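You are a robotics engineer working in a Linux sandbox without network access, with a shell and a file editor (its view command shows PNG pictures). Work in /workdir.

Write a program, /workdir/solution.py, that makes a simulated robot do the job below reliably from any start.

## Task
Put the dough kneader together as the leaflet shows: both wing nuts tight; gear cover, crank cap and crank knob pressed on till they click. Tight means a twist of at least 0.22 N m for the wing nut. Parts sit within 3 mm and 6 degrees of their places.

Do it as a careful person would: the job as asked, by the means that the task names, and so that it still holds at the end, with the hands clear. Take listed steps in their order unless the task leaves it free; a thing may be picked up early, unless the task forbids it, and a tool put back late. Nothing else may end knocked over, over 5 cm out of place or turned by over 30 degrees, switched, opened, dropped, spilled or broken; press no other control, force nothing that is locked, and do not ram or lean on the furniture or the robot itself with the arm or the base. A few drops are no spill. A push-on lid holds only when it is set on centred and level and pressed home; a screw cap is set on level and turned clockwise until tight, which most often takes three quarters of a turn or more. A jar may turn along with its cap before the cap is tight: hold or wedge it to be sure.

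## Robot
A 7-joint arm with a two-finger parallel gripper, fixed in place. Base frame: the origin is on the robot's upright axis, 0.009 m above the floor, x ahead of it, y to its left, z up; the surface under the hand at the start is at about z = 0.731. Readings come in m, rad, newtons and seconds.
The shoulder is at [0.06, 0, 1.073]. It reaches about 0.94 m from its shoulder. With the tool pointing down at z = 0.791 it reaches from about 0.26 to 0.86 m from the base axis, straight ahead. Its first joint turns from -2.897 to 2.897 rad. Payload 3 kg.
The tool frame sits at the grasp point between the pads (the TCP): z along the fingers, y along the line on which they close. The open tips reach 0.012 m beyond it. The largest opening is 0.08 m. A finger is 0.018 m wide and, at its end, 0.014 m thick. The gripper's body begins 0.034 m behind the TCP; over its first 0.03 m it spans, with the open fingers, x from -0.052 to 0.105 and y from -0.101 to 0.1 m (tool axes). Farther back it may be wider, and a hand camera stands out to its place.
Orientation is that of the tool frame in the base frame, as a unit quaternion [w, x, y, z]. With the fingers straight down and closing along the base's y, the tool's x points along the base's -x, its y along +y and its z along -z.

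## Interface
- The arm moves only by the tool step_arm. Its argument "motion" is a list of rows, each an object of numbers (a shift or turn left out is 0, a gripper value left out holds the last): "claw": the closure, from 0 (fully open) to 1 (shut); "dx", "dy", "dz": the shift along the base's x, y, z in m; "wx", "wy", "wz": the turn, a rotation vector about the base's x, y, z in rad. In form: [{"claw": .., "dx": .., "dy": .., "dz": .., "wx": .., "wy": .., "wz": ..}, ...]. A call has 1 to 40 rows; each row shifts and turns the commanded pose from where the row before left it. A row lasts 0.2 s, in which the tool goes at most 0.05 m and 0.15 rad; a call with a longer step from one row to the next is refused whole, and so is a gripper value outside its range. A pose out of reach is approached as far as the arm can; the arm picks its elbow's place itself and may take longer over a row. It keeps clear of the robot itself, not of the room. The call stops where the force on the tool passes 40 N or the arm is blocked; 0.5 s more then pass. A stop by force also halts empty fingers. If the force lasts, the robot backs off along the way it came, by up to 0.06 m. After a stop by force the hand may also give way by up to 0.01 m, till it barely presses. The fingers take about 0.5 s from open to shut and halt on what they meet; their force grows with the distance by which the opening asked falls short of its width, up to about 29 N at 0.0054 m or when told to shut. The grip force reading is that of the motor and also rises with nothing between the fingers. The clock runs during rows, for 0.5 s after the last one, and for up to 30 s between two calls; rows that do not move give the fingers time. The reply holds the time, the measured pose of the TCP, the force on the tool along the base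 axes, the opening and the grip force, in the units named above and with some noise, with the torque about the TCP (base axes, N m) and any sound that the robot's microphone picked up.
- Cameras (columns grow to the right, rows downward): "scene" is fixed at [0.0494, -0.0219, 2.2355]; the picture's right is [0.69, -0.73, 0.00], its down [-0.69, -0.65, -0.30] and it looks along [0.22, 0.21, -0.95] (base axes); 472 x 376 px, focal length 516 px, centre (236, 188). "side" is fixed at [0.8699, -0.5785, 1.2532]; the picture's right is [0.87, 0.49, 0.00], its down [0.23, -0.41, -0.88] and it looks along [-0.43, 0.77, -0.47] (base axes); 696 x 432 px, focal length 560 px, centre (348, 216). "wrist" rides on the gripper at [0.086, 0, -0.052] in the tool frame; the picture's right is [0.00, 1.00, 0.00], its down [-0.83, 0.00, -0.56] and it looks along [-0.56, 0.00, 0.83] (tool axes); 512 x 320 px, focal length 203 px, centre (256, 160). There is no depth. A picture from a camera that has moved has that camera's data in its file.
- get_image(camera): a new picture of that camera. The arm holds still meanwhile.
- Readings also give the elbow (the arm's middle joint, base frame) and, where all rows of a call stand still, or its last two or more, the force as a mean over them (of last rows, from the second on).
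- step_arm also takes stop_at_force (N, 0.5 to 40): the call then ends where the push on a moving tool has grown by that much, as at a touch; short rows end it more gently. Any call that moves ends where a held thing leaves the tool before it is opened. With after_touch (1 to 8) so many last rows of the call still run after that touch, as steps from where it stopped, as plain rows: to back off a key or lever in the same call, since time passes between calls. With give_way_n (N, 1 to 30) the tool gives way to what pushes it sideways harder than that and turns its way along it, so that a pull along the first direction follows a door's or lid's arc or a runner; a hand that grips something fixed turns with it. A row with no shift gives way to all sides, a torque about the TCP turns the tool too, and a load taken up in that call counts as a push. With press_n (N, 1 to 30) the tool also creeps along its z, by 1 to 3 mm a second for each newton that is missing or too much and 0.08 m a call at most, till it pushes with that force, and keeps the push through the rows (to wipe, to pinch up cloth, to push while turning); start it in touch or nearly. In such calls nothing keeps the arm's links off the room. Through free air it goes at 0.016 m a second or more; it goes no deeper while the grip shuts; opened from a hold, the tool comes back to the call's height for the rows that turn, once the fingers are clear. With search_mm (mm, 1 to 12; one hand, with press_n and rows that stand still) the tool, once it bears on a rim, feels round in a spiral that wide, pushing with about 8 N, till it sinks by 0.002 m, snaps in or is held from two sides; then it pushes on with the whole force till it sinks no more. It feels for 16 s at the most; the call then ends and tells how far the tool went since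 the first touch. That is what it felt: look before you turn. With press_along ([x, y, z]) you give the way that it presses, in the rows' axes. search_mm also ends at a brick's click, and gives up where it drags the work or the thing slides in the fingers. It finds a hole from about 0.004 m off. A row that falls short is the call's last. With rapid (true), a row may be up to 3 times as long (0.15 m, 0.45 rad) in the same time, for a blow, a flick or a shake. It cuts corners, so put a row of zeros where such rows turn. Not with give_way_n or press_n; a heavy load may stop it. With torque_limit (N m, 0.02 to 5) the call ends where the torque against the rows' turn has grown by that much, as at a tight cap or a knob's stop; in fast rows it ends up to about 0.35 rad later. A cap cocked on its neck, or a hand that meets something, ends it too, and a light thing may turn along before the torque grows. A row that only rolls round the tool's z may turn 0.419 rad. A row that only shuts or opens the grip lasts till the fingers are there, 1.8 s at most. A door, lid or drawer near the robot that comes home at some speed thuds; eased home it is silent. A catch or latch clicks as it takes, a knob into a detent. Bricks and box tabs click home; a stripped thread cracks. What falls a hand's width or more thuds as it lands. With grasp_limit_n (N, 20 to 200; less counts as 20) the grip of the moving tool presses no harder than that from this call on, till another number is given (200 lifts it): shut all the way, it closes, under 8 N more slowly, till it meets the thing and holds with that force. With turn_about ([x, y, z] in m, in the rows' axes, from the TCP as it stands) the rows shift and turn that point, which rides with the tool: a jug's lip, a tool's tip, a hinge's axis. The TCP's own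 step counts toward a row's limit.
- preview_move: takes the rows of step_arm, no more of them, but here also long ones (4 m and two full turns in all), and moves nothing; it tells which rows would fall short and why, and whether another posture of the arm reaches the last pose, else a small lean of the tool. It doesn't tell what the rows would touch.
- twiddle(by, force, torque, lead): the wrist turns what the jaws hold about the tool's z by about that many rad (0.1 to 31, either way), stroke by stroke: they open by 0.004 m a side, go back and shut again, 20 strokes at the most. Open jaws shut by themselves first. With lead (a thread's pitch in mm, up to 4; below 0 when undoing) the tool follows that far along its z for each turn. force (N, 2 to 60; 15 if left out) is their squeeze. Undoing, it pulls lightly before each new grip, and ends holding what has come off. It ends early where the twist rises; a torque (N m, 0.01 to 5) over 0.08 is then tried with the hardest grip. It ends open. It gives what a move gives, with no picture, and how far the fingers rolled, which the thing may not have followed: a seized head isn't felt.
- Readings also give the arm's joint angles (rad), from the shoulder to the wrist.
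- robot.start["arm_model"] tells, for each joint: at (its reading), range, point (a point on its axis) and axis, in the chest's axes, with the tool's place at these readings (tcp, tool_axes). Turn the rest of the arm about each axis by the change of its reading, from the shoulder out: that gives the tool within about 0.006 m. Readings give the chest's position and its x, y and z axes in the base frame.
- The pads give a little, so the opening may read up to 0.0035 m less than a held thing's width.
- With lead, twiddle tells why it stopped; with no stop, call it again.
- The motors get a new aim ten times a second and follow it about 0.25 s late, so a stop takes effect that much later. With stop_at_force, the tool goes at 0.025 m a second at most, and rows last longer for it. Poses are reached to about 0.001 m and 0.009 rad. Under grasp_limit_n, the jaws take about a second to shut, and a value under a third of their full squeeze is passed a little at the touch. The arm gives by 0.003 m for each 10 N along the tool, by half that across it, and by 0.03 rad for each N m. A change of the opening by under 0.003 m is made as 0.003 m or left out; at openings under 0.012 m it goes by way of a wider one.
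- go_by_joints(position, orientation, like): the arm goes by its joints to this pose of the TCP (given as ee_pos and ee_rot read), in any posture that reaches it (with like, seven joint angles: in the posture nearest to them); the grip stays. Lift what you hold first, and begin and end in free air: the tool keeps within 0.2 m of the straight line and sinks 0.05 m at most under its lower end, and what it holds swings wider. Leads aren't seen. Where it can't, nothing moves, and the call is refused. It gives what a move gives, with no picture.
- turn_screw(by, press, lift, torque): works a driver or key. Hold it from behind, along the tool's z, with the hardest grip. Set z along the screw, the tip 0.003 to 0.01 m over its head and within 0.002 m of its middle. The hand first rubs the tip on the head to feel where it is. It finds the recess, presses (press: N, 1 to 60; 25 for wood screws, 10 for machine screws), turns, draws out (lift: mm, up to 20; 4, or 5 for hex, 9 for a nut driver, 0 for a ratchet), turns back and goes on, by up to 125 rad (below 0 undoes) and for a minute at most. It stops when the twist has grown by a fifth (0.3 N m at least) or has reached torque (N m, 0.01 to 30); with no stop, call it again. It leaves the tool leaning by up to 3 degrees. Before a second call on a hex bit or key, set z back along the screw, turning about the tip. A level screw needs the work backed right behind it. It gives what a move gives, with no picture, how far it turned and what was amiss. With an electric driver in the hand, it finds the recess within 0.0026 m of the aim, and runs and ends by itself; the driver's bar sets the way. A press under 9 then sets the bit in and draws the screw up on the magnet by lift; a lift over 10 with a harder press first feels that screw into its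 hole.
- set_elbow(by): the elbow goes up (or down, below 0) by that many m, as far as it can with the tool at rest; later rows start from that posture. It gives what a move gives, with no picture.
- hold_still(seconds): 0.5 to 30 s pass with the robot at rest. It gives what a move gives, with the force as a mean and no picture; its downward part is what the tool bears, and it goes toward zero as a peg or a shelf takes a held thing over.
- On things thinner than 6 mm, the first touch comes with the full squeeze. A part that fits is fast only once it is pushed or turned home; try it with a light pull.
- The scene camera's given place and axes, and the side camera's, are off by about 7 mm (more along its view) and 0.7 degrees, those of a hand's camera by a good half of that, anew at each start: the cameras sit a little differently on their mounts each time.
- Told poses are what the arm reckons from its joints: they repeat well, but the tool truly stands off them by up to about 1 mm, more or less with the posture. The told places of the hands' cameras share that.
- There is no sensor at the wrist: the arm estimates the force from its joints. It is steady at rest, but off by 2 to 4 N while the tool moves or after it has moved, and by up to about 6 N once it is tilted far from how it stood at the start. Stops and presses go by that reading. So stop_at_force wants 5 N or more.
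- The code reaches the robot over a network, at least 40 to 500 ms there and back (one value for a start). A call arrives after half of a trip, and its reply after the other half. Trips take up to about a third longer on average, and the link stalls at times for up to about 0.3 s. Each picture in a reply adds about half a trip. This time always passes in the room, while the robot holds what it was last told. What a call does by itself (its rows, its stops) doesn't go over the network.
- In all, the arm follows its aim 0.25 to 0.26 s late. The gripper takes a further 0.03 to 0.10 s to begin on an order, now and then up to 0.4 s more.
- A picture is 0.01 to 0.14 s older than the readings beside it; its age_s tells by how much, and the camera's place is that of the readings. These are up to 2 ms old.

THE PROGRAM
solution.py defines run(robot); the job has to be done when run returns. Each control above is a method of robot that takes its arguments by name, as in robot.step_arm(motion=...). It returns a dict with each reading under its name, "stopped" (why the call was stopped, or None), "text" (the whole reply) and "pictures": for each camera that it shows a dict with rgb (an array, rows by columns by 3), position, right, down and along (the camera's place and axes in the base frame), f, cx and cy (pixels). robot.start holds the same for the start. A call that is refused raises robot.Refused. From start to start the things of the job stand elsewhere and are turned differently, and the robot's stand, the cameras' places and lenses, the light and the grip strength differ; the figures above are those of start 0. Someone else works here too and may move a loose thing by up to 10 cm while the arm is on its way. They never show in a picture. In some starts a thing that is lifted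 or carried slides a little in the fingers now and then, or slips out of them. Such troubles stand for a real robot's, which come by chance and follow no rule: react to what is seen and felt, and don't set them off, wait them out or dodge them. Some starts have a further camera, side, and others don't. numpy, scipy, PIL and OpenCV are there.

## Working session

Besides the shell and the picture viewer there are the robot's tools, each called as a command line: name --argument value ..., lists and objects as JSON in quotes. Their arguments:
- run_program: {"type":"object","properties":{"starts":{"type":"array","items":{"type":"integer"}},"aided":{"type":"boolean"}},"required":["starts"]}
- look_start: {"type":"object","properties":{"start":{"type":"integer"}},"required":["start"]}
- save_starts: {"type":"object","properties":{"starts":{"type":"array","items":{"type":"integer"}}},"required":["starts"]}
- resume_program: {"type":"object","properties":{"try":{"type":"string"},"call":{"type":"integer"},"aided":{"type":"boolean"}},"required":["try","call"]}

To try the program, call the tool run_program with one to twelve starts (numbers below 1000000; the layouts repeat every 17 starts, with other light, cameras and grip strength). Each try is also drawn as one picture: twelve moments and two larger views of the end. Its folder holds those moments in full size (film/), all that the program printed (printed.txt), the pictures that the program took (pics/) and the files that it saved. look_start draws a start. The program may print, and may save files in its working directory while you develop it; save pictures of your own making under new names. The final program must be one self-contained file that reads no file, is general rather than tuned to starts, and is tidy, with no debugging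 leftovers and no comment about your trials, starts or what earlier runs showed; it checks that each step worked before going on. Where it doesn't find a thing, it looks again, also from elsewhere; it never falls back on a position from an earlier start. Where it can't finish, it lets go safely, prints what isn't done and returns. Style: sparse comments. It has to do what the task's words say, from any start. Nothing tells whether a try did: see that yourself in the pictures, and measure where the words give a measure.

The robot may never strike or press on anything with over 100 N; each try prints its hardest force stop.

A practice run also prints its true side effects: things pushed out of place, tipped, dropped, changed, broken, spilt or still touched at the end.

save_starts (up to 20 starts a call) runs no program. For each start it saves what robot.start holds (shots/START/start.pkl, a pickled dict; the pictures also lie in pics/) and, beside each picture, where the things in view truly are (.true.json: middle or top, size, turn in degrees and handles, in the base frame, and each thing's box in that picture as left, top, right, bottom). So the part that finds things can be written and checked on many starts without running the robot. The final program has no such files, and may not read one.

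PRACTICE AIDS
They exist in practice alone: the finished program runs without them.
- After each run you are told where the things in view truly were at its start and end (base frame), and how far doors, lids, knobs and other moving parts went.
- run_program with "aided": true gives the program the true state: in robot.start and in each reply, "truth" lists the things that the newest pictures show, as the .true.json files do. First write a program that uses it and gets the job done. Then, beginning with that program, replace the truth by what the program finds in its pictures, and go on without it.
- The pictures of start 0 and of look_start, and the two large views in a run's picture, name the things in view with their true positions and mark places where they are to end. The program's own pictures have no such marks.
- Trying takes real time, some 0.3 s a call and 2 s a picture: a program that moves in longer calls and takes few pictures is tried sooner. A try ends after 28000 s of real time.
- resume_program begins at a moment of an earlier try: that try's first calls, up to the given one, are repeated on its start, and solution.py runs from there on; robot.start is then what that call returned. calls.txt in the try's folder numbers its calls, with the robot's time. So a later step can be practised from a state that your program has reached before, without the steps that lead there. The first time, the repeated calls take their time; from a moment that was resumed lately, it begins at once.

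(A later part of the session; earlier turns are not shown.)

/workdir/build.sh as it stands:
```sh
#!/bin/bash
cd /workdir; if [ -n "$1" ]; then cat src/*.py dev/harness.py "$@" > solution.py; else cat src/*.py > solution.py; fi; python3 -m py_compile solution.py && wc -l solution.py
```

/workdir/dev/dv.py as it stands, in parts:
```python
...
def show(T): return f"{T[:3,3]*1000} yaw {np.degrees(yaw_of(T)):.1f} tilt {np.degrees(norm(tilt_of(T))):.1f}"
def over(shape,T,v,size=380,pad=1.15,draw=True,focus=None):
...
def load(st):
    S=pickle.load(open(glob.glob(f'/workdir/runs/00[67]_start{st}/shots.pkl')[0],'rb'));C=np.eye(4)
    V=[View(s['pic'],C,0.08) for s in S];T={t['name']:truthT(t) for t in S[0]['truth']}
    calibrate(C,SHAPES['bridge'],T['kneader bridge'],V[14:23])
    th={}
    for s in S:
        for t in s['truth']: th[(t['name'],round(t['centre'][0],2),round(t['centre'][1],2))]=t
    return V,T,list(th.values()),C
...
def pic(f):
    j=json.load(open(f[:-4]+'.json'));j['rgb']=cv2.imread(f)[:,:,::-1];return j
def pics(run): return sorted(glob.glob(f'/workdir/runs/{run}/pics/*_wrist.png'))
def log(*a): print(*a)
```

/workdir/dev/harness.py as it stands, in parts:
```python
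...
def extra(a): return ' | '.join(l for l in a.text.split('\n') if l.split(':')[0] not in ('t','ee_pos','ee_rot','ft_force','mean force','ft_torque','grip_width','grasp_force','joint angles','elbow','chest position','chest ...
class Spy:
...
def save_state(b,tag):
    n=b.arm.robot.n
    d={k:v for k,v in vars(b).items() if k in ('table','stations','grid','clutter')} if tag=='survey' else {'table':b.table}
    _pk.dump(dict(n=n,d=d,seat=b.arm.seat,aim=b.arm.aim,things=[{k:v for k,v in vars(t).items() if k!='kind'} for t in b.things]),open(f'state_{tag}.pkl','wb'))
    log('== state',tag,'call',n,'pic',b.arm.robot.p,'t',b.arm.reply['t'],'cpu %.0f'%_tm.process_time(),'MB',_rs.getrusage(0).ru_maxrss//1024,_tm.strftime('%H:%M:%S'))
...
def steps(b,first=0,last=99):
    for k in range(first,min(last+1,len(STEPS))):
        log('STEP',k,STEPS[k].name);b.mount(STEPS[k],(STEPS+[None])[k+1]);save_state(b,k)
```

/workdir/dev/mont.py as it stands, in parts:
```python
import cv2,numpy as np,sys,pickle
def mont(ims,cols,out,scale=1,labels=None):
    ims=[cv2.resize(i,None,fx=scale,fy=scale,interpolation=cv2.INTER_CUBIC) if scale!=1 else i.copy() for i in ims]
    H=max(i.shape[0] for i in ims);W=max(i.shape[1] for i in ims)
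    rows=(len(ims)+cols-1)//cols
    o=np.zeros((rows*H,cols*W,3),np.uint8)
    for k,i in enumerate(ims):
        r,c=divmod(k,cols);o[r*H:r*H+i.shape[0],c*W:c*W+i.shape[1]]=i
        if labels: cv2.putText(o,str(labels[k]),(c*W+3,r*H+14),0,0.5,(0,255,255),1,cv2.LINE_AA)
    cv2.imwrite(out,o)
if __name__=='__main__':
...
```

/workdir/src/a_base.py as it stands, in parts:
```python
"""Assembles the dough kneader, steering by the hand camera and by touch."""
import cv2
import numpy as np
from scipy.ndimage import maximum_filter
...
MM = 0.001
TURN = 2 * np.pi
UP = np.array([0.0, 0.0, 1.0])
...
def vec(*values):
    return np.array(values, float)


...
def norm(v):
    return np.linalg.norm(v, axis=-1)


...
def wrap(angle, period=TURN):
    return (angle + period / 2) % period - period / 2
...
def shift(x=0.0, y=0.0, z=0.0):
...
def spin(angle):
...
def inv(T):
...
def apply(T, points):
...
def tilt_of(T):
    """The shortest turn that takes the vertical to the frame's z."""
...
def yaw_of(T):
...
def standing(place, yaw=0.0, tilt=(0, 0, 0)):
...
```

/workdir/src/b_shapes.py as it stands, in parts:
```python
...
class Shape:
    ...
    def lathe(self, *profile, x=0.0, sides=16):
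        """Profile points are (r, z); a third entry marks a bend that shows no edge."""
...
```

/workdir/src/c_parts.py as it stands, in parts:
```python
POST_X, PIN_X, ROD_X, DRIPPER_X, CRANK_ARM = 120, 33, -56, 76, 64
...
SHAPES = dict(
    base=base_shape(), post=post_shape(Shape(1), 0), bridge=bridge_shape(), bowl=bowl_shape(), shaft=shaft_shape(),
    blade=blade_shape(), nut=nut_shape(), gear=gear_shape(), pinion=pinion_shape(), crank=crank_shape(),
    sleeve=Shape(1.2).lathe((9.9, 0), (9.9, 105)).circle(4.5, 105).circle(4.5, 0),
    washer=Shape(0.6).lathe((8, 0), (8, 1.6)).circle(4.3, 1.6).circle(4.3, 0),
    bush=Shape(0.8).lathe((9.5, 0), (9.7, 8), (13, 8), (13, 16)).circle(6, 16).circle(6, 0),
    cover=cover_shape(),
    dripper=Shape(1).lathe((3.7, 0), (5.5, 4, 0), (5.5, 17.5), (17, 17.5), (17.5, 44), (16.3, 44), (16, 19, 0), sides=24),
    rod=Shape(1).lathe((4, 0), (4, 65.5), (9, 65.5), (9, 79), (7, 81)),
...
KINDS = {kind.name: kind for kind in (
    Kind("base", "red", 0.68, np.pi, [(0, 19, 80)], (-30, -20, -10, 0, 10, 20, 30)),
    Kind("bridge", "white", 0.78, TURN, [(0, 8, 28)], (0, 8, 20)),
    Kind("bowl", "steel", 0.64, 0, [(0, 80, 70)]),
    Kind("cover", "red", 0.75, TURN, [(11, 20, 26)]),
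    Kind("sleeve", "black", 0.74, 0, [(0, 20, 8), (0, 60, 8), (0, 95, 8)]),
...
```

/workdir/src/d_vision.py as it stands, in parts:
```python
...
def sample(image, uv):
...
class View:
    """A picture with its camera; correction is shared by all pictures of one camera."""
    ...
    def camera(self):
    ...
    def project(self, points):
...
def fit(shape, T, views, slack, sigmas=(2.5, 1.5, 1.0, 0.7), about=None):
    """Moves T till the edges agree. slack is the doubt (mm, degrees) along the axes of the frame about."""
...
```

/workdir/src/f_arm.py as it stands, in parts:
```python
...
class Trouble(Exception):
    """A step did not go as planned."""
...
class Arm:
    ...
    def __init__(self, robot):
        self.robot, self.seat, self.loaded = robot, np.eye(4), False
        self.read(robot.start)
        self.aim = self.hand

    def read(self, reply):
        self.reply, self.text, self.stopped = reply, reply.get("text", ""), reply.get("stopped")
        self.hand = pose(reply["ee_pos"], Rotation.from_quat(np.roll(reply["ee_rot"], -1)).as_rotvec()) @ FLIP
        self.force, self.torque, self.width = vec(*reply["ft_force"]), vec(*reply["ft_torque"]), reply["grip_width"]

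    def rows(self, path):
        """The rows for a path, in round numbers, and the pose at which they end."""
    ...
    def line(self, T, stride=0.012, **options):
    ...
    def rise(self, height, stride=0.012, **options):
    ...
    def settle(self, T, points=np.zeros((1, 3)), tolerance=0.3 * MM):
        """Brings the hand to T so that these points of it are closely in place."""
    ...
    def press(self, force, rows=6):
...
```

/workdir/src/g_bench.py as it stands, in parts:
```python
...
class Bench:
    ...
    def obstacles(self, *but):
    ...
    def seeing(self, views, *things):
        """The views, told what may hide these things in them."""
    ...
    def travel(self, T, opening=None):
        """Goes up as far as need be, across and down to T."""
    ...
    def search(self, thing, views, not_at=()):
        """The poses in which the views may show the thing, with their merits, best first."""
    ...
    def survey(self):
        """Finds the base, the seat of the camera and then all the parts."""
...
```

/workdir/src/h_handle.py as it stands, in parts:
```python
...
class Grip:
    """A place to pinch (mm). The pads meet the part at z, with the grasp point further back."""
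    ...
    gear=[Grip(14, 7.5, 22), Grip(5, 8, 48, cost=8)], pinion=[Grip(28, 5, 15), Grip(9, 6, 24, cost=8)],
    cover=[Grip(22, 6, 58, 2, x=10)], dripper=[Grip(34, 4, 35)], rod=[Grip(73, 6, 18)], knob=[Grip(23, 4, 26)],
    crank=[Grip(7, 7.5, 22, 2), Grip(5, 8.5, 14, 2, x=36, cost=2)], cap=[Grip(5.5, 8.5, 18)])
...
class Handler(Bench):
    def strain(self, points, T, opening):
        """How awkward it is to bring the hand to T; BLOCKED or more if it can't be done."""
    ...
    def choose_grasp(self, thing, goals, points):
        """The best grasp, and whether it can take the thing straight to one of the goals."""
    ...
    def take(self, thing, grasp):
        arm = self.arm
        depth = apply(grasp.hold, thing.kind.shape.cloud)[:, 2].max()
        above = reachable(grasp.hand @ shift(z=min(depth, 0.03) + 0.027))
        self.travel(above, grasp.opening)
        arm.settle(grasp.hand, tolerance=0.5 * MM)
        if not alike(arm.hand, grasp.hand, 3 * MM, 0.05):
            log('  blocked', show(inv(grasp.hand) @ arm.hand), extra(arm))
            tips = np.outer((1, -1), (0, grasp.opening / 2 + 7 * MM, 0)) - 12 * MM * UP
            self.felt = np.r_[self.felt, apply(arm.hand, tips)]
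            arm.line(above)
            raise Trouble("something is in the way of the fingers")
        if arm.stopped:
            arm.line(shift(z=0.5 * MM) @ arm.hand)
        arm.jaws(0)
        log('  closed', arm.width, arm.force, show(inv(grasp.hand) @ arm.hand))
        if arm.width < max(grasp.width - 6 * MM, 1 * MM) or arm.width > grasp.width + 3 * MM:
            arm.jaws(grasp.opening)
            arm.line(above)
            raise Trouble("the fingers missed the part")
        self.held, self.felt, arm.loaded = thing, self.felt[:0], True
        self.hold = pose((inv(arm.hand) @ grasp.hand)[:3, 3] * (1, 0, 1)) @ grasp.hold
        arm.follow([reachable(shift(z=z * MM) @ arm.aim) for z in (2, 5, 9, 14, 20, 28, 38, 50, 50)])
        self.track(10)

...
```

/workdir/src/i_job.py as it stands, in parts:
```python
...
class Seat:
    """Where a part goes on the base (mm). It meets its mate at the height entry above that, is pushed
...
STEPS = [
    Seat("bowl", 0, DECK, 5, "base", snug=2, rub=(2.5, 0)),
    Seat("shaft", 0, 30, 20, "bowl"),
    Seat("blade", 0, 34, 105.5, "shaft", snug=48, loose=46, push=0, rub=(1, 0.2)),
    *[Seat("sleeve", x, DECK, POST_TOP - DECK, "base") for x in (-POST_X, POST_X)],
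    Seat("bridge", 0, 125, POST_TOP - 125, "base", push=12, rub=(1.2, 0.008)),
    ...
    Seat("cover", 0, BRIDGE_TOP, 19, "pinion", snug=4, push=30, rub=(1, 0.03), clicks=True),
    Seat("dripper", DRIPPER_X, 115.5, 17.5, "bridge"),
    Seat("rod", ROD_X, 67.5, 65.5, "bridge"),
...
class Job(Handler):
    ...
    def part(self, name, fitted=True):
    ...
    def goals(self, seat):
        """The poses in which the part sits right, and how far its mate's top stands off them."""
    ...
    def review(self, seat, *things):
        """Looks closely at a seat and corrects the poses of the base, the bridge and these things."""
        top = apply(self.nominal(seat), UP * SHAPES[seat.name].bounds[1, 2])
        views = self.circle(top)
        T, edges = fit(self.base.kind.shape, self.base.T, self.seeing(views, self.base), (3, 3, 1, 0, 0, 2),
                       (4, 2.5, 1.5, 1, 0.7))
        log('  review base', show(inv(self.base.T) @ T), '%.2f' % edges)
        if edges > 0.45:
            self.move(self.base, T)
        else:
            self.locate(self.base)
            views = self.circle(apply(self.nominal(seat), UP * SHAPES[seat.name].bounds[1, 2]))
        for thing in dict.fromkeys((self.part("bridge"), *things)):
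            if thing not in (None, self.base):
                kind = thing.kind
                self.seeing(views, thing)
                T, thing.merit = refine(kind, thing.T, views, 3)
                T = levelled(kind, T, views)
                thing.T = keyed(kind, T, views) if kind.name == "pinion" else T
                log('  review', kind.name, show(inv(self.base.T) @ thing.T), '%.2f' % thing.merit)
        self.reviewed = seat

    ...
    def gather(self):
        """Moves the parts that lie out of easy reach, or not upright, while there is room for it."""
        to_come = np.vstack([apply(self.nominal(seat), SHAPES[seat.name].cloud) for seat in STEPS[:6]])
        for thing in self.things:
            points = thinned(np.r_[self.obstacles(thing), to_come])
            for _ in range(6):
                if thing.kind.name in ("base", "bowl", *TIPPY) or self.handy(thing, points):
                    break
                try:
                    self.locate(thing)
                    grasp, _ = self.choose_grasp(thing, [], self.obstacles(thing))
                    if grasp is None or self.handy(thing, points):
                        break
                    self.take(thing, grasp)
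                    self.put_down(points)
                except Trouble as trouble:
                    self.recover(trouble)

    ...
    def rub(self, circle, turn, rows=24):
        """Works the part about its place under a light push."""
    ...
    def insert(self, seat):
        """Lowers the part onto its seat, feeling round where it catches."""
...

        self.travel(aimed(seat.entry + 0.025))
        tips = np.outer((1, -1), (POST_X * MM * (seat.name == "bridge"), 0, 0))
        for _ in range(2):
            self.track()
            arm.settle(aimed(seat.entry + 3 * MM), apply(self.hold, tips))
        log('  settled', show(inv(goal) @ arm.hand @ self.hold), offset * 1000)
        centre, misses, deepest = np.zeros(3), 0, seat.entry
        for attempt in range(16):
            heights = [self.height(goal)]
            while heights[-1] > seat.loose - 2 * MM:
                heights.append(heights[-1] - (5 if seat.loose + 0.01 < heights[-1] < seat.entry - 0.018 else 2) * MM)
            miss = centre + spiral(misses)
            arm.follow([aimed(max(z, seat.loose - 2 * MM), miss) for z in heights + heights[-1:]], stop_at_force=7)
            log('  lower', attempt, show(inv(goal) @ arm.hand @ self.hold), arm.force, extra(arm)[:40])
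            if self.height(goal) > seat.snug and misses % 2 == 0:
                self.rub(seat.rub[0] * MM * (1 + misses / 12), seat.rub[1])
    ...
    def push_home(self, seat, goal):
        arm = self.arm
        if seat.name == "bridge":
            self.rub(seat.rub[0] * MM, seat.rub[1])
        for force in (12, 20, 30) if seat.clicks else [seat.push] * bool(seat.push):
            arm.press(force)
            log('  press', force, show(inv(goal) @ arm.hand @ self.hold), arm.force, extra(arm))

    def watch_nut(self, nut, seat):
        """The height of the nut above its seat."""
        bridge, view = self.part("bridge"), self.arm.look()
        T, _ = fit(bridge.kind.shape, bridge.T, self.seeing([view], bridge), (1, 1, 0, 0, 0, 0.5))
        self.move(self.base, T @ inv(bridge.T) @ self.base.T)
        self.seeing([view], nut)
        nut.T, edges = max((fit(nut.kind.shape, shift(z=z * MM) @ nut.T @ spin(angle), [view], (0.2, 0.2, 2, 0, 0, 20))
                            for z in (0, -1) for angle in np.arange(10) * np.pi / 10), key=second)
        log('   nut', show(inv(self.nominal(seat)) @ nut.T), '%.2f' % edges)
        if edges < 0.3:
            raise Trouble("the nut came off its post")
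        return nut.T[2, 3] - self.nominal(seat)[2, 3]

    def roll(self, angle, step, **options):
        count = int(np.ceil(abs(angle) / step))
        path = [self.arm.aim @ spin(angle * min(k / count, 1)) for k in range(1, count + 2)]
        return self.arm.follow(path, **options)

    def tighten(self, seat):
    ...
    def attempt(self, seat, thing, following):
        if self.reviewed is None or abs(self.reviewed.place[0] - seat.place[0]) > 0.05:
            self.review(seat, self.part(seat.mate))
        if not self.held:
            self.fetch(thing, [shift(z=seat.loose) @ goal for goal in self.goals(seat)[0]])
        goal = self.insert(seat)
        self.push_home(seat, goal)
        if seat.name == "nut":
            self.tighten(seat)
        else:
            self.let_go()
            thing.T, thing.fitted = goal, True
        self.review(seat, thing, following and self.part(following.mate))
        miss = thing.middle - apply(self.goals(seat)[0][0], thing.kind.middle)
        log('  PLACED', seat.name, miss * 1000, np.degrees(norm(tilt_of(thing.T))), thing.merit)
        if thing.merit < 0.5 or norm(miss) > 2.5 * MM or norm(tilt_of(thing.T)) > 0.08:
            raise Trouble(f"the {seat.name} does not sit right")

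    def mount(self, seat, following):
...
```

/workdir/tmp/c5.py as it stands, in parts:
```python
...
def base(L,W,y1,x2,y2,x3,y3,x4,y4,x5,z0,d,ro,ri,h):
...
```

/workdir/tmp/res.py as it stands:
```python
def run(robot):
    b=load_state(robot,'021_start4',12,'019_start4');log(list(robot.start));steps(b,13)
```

View /workdir/tmp/a.png

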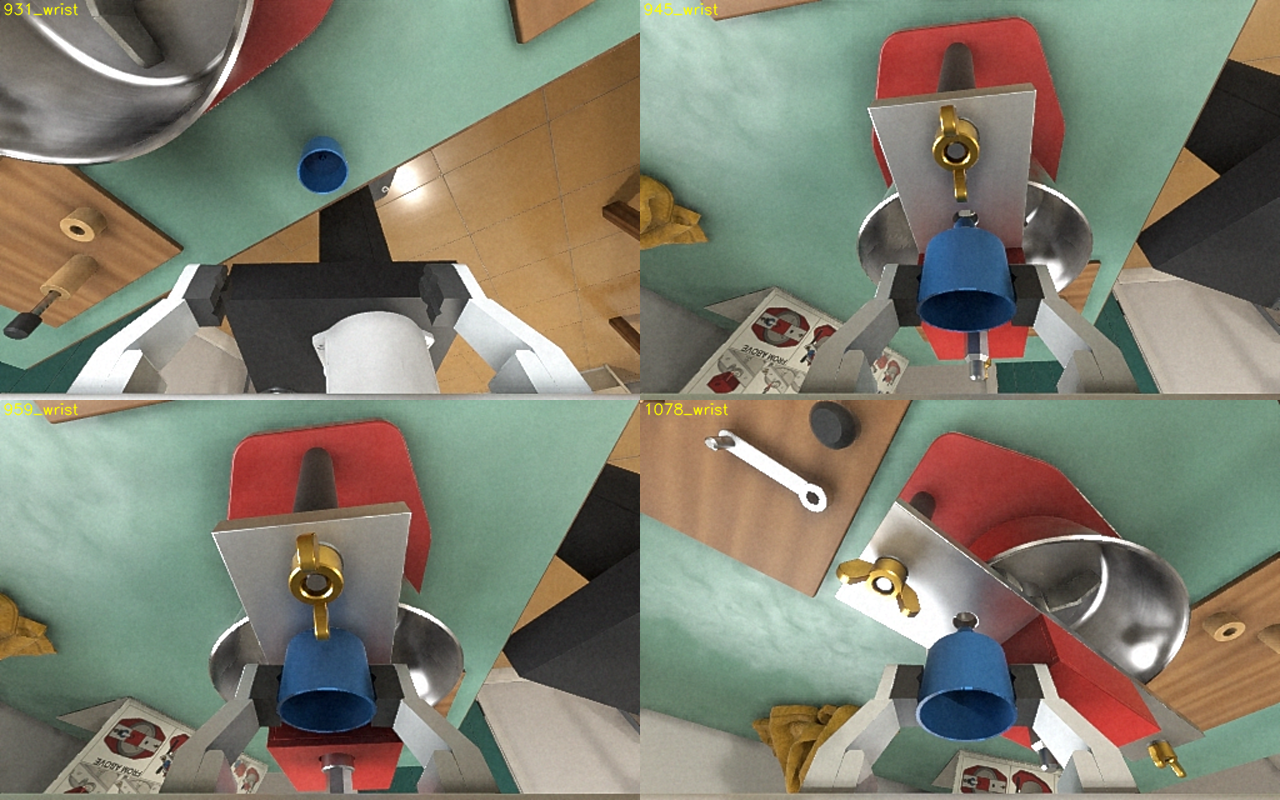

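```bash
cd /workdir && cat > tmp/o1.py <<'E'
exec(open('/workdir/dev/dv.py').read())
d=pickle.load(open('runs/022_start4/state_13.pkl','rb'))
names=[k for k in KINDS for _ in range(2 if k in("sleeve","nut","washer") else 1)]
T=d['things'][names.index('dripper')]['T'];B=d['things'][0]['T']
V=[View(pic(f'runs/022_start4/pics/{n}_wrist.png'),d['seat'],0.08) for n in (931,933,935)]
T,m=fit(SHAPES['dripper'],T,V,(3,3,3,0,0,0));print(show(inv(B)@T),m)
W=[View(pic(f),d['seat'],0.08) for f in pics('019_start4')+pics('021_start4')]
c=apply(T,vec(0,0,.02))
def q(v):
    w=v.camera[:3,3]-c;uv=v.project(c[None])
    return (sample(v.free,uv)[0]==255)*(norm(w[:2])/norm(w))**4/norm(w)*(apply(inv(v.camera),c)[2]>0.02)
W=sorted(W,key=q)[::-1][:5]
mont([over(SHAPES['dripper'],T,v,300,draw=dr) for dr in (0,1) for v in V+W],4,'tmp/a.png')
E
python3 tmp/o1.py
```

```text
[  20.82 -156.38    0.47] yaw 41.7 tilt 0.0 0.8821454506411409
```

View /workdir/tmp/a.png

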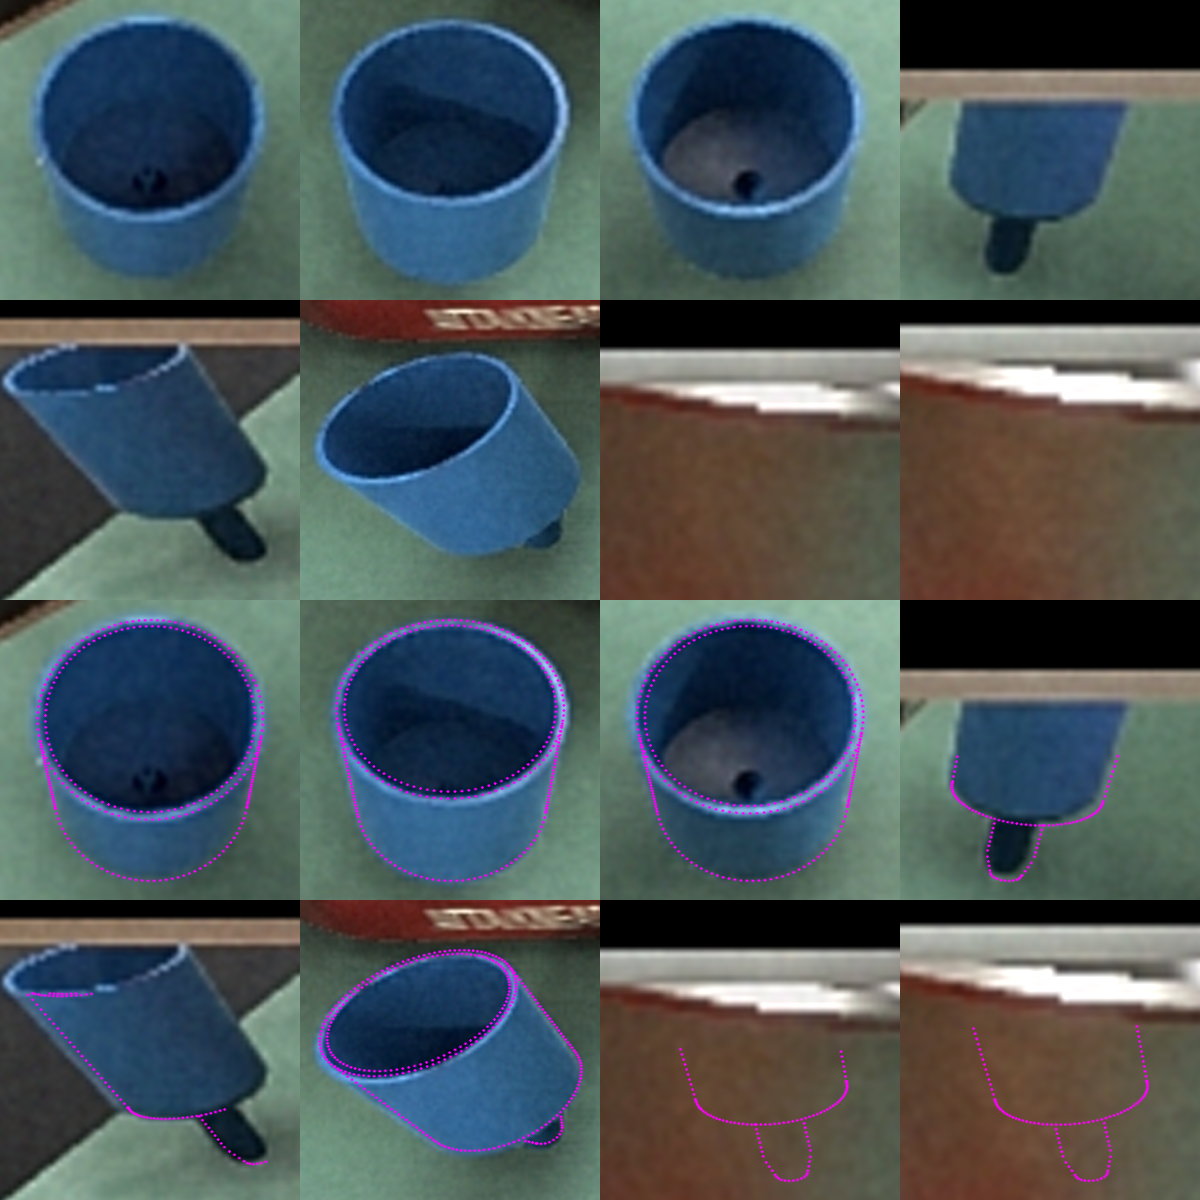

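```bash
cd /workdir && python3 - <<'E'
def sub(p,*pairs):
    s=open(p).read()
    for a,b in pairs:
        assert a in s,(p,a)
        s=s.replace(a,b)
    open(p,'w').write(s)
open('dev/sub.py','w').write('''def sub(p,*pairs):
    s=open(p).read()
    for a,b in pairs:
        assert s.count(a)==1,(p,a,s.count(a))
        s=s.replace(a,b)
    open(p,'w').write(s)
''')
sub('src/c_parts.py',("lathe((3.7, 0), (5.5, 4, 0), (5.5, 17.5), (17, 17.5)","lathe((3.4, 0), (4.4, 4, 0), (4.4, 17.5), (17, 17.5)"))
sub('src/h_handle.py',("dripper=[Grip(34, 4, 35)]","dripper=[Grip(38, 8.5, 35)]"),("(2, 5, 9, 14, 20, 28, 38, 50, 50)","(2, 5, 9, 14, 20, 29, 41, 55, 55)"))
sub('src/f_arm.py',("        self.robot, self.seat, self.loaded = robot, np.eye(4), False\n","        self.robot, self.seat = robot, np.eye(4)\n        self.loaded = self.clicked = False\n"),
 ("""reply["grip_width"]
""","""reply["grip_width"]
        self.clicked |= bool(re.search("heard:.*(snap|click)", self.text))
"""))
sub('src/a_base.py',("import cv2\n","import re\n\nimport cv2\n"))
sub('src/i_job.py',("""        if seat.name == "bridge":
            self.rub(seat.rub[0] * MM, seat.rub[1])
        for force in (12, 20, 30) if seat.clicks else [seat.push] * bool(seat.push):
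            arm.press(force)
            log('  press', force, show(inv(goal) @ arm.hand @ self.hold), arm.force, extra(arm))
""","""        if seat.name == "bridge":
            self.rub(seat.rub[0] * MM, seat.rub[1])
        elif seat.name in ("gear", "crank"):
            askew = wrap(yaw_of(inv(self.base.T) @ arm.hand @ self.hold), np.pi)
            arm.line(arm.aim @ self.hold @ spin(-askew) @ inv(self.hold), torque_limit=0.5)
        for force in (12, 18, 24, 30) if seat.clicks else [seat.push]:
            if force and not arm.clicked:
                arm.press(force)
                log('  press', force, show(inv(goal) @ arm.hand @ self.hold), arm.force, extra(arm))

    def thumb(self, thing):
        \"\"\"Presses on the top of a part with the shut fingers.\"\"\"
        arm, points = self.arm, self.obstacles(thing)
        hands = [standing(thing.top + 17 * MM * UP, yaw_of(self.base.T) + k * TURN / 4) for k in range(4)]
        hand = min(hands, key=lambda T: self.strain(points, T, 0))
        self.travel(shift(z=0.01) @ hand, 0)
        arm.settle(hand)
        arm.rise(-0.01, 2 * MM, stop_at_force=7)
        for force in (20, 30, 30):
            if not arm.clicked:
                arm.press(force, 10)
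                log('  thumb', force, show(inv(hand) @ arm.hand), arm.force, extra(arm))
        arm.rise(0.04)
"""),("for attempt in range(16)","for attempt in range(9)"),
("""        goal = self.insert(seat)
""","""        self.arm.clicked = False
        goal = self.insert(seat)
"""),
("""            thing.T, thing.fitted = goal, True
""","""            thing.T, thing.fitted = goal, True
        if seat.clicks and not self.arm.clicked:
            self.thumb(thing)
"""),
("""        if thing.merit < 0.5 or norm(miss) > 2.5 * MM or norm(tilt_of(thing.T)) > 0.08:
            raise Trouble(f"the {seat.name} does not sit right")
""","""        seen = thing.merit > 0.5 and norm(miss) < 3 * MM and norm(tilt_of(thing.T)) * thing.kind.size < 3 * MM
        if not (self.arm.clicked if seat.clicks else seen or seat.name == "nut"):
            raise Trouble(f"the {seat.name} does not sit right")
"""),
("""        for thing in dict.fromkeys((self.part("bridge"), *things)):
            if thing not in (None, self.base):
""","""        bridge = self.part("bridge")
        if bridge:
            bridge.T, _ = fit(bridge.kind.shape, bridge.T, self.seeing(views, bridge), (1, 1, 0, 0, 0, 0.5))
            log('  review bridge', show(inv(self.base.T) @ bridge.T))
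        for thing in dict.fromkeys(things):
            if thing not in (None, self.base) and (thing is not bridge or seat.name == "bridge"):
"""),
('Seat("dripper", DRIPPER_X, 115.5, 17.5, "bridge")','Seat("dripper", DRIPPER_X, 115.5, 17.5, "bridge", snug=4)'),
("        for _ in range(6):\n            try:\n                return self.attempt","        for _ in range(3):\n            try:\n                return self.attempt"),
)
E
cat > tmp/o2.py <<'E'
exec(open('/workdir/dev/dv.py').read())
class R: start=dict(ee_pos=[.4,.2,1.05],ee_rot=[0,0,1,0],ft_force=[0,0,0],ft_torque=[0,0,0],grip_width=.08)
def state(run,tag,first):
    d=pickle.load(open(f'/workdir/runs/{run}/state_{tag}.pkl','rb'));b=Job(R);b.arm.seat[:]=d['seat']
    vars(b).update(pickle.load(open(f'/workdir/runs/{first}/state_survey.pkl','rb'))['d']);vars(b).update(d['d'])
    for t,v in zip(b.things,d['things']): vars(t).update(v)
    return b
b=state('022_start4',13,'019_start4')
for k in range(14,19):
    s=STEPS[k];t=b.part(s.name,False);goals=b.goals(s)[0]
    g,_=b.choose_grasp(t,goals,b.obstacles(t))
    print(s.name,np.array([b.strain(b.obstacles(t),T@inv(g.hold),g.width+.01) for T in goals]).round(0))
    t.T,t.fitted=goals[0],True
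E
python3 tmp/o2.py
```

```text
  grasp dripper -1.0 [  0.   -0.  -46.5] yaw -52.5 tilt 0.0 cost 0.3 roll 0.37 lean 0 True
dripper [ 42.  42.  45.  44.  42.  41.  38.   4.   2.   2.   5.  38.  42.  43. 300. 300. 300. 300. 300.   4.   2.   2.   4.  38.]
  grasp rod 16.1 [  0.   0. -79.] yaw -88.4 tilt 0.0 cost 0.2 roll 0.44 lean 0 True
rod [ 48.  48.  36.  36.  37.  48.  48.  48.  44.  37.  37.  48.  48. 300. 300. 300. 300. 300.  27.  27.  27.  37.  37.  48.]
  grasp crank 1.7 [ 36.    0.  -13.5] yaw -180.0 tilt 0.0 cost 3.1 roll 2.14 lean 0 True
crank [2.]
  grasp cap 4.4 [  0.   0. -14.] yaw -2.6 tilt 0.0 cost 0.7 roll -0.03 lean 0 True
cap [  2.   2.   2.   2.   2.   2.   2.   2.   2.   2.   2.   2.   2.   2.   2.   3.   3.   3. 300. 300. 300. 300. 300.   3.]
  grasp knob 0.1 [ -3.2    0.   -26.78] yaw -123.6 tilt 8.0 cost 2.4 roll 2.02 lean 8 True
knob [  0.   0.   0.   0.   1.   1.   1.   1.   1.   1. 300. 300. 300. 300. 300.   1.   1.   1.   0.   0.   0.   0.   0.   0.]
```

```bash
cd /workdir && sed -i 's/rod=\[Grip(73, 6, 18)\]/rod=[Grip(75, 8, 18)]/' src/h_handle.py && cat > tmp/full.py <<'E'
def run(robot):
    try:
        b=Job(Spy(robot));b.survey();save_state(b,'survey');b.gather();save_state(b,'gather');steps(b);b.arm.rise(0.05);log('ALL DONE')
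    except Exception:
        import traceback;log('FAILED',traceback.format_exc())
E
cat > dev/sum.sh <<'E'
#!/bin/bash
# summary of runs
for d in "$@"; do echo "## $(basename $d): $(grep '== state' $d/log.txt | tail -1 | cut -c4-)"; awk '/^STEP/{s=$2" "$3} /^TROUBLE|ALL DONE|thud|crack/{print "   ["s"] "substr($0,1,110)}' $d/log.txt | uniq -c | head -${N:-8}; grep -A99 FAILED $d/log.txt | grep -v '^$' | tail -1 | cut -c1-150; done
E
chmod +x dev/sum.sh; ./build.sh tmp/full.py
```

```text
1644 solution.py
```

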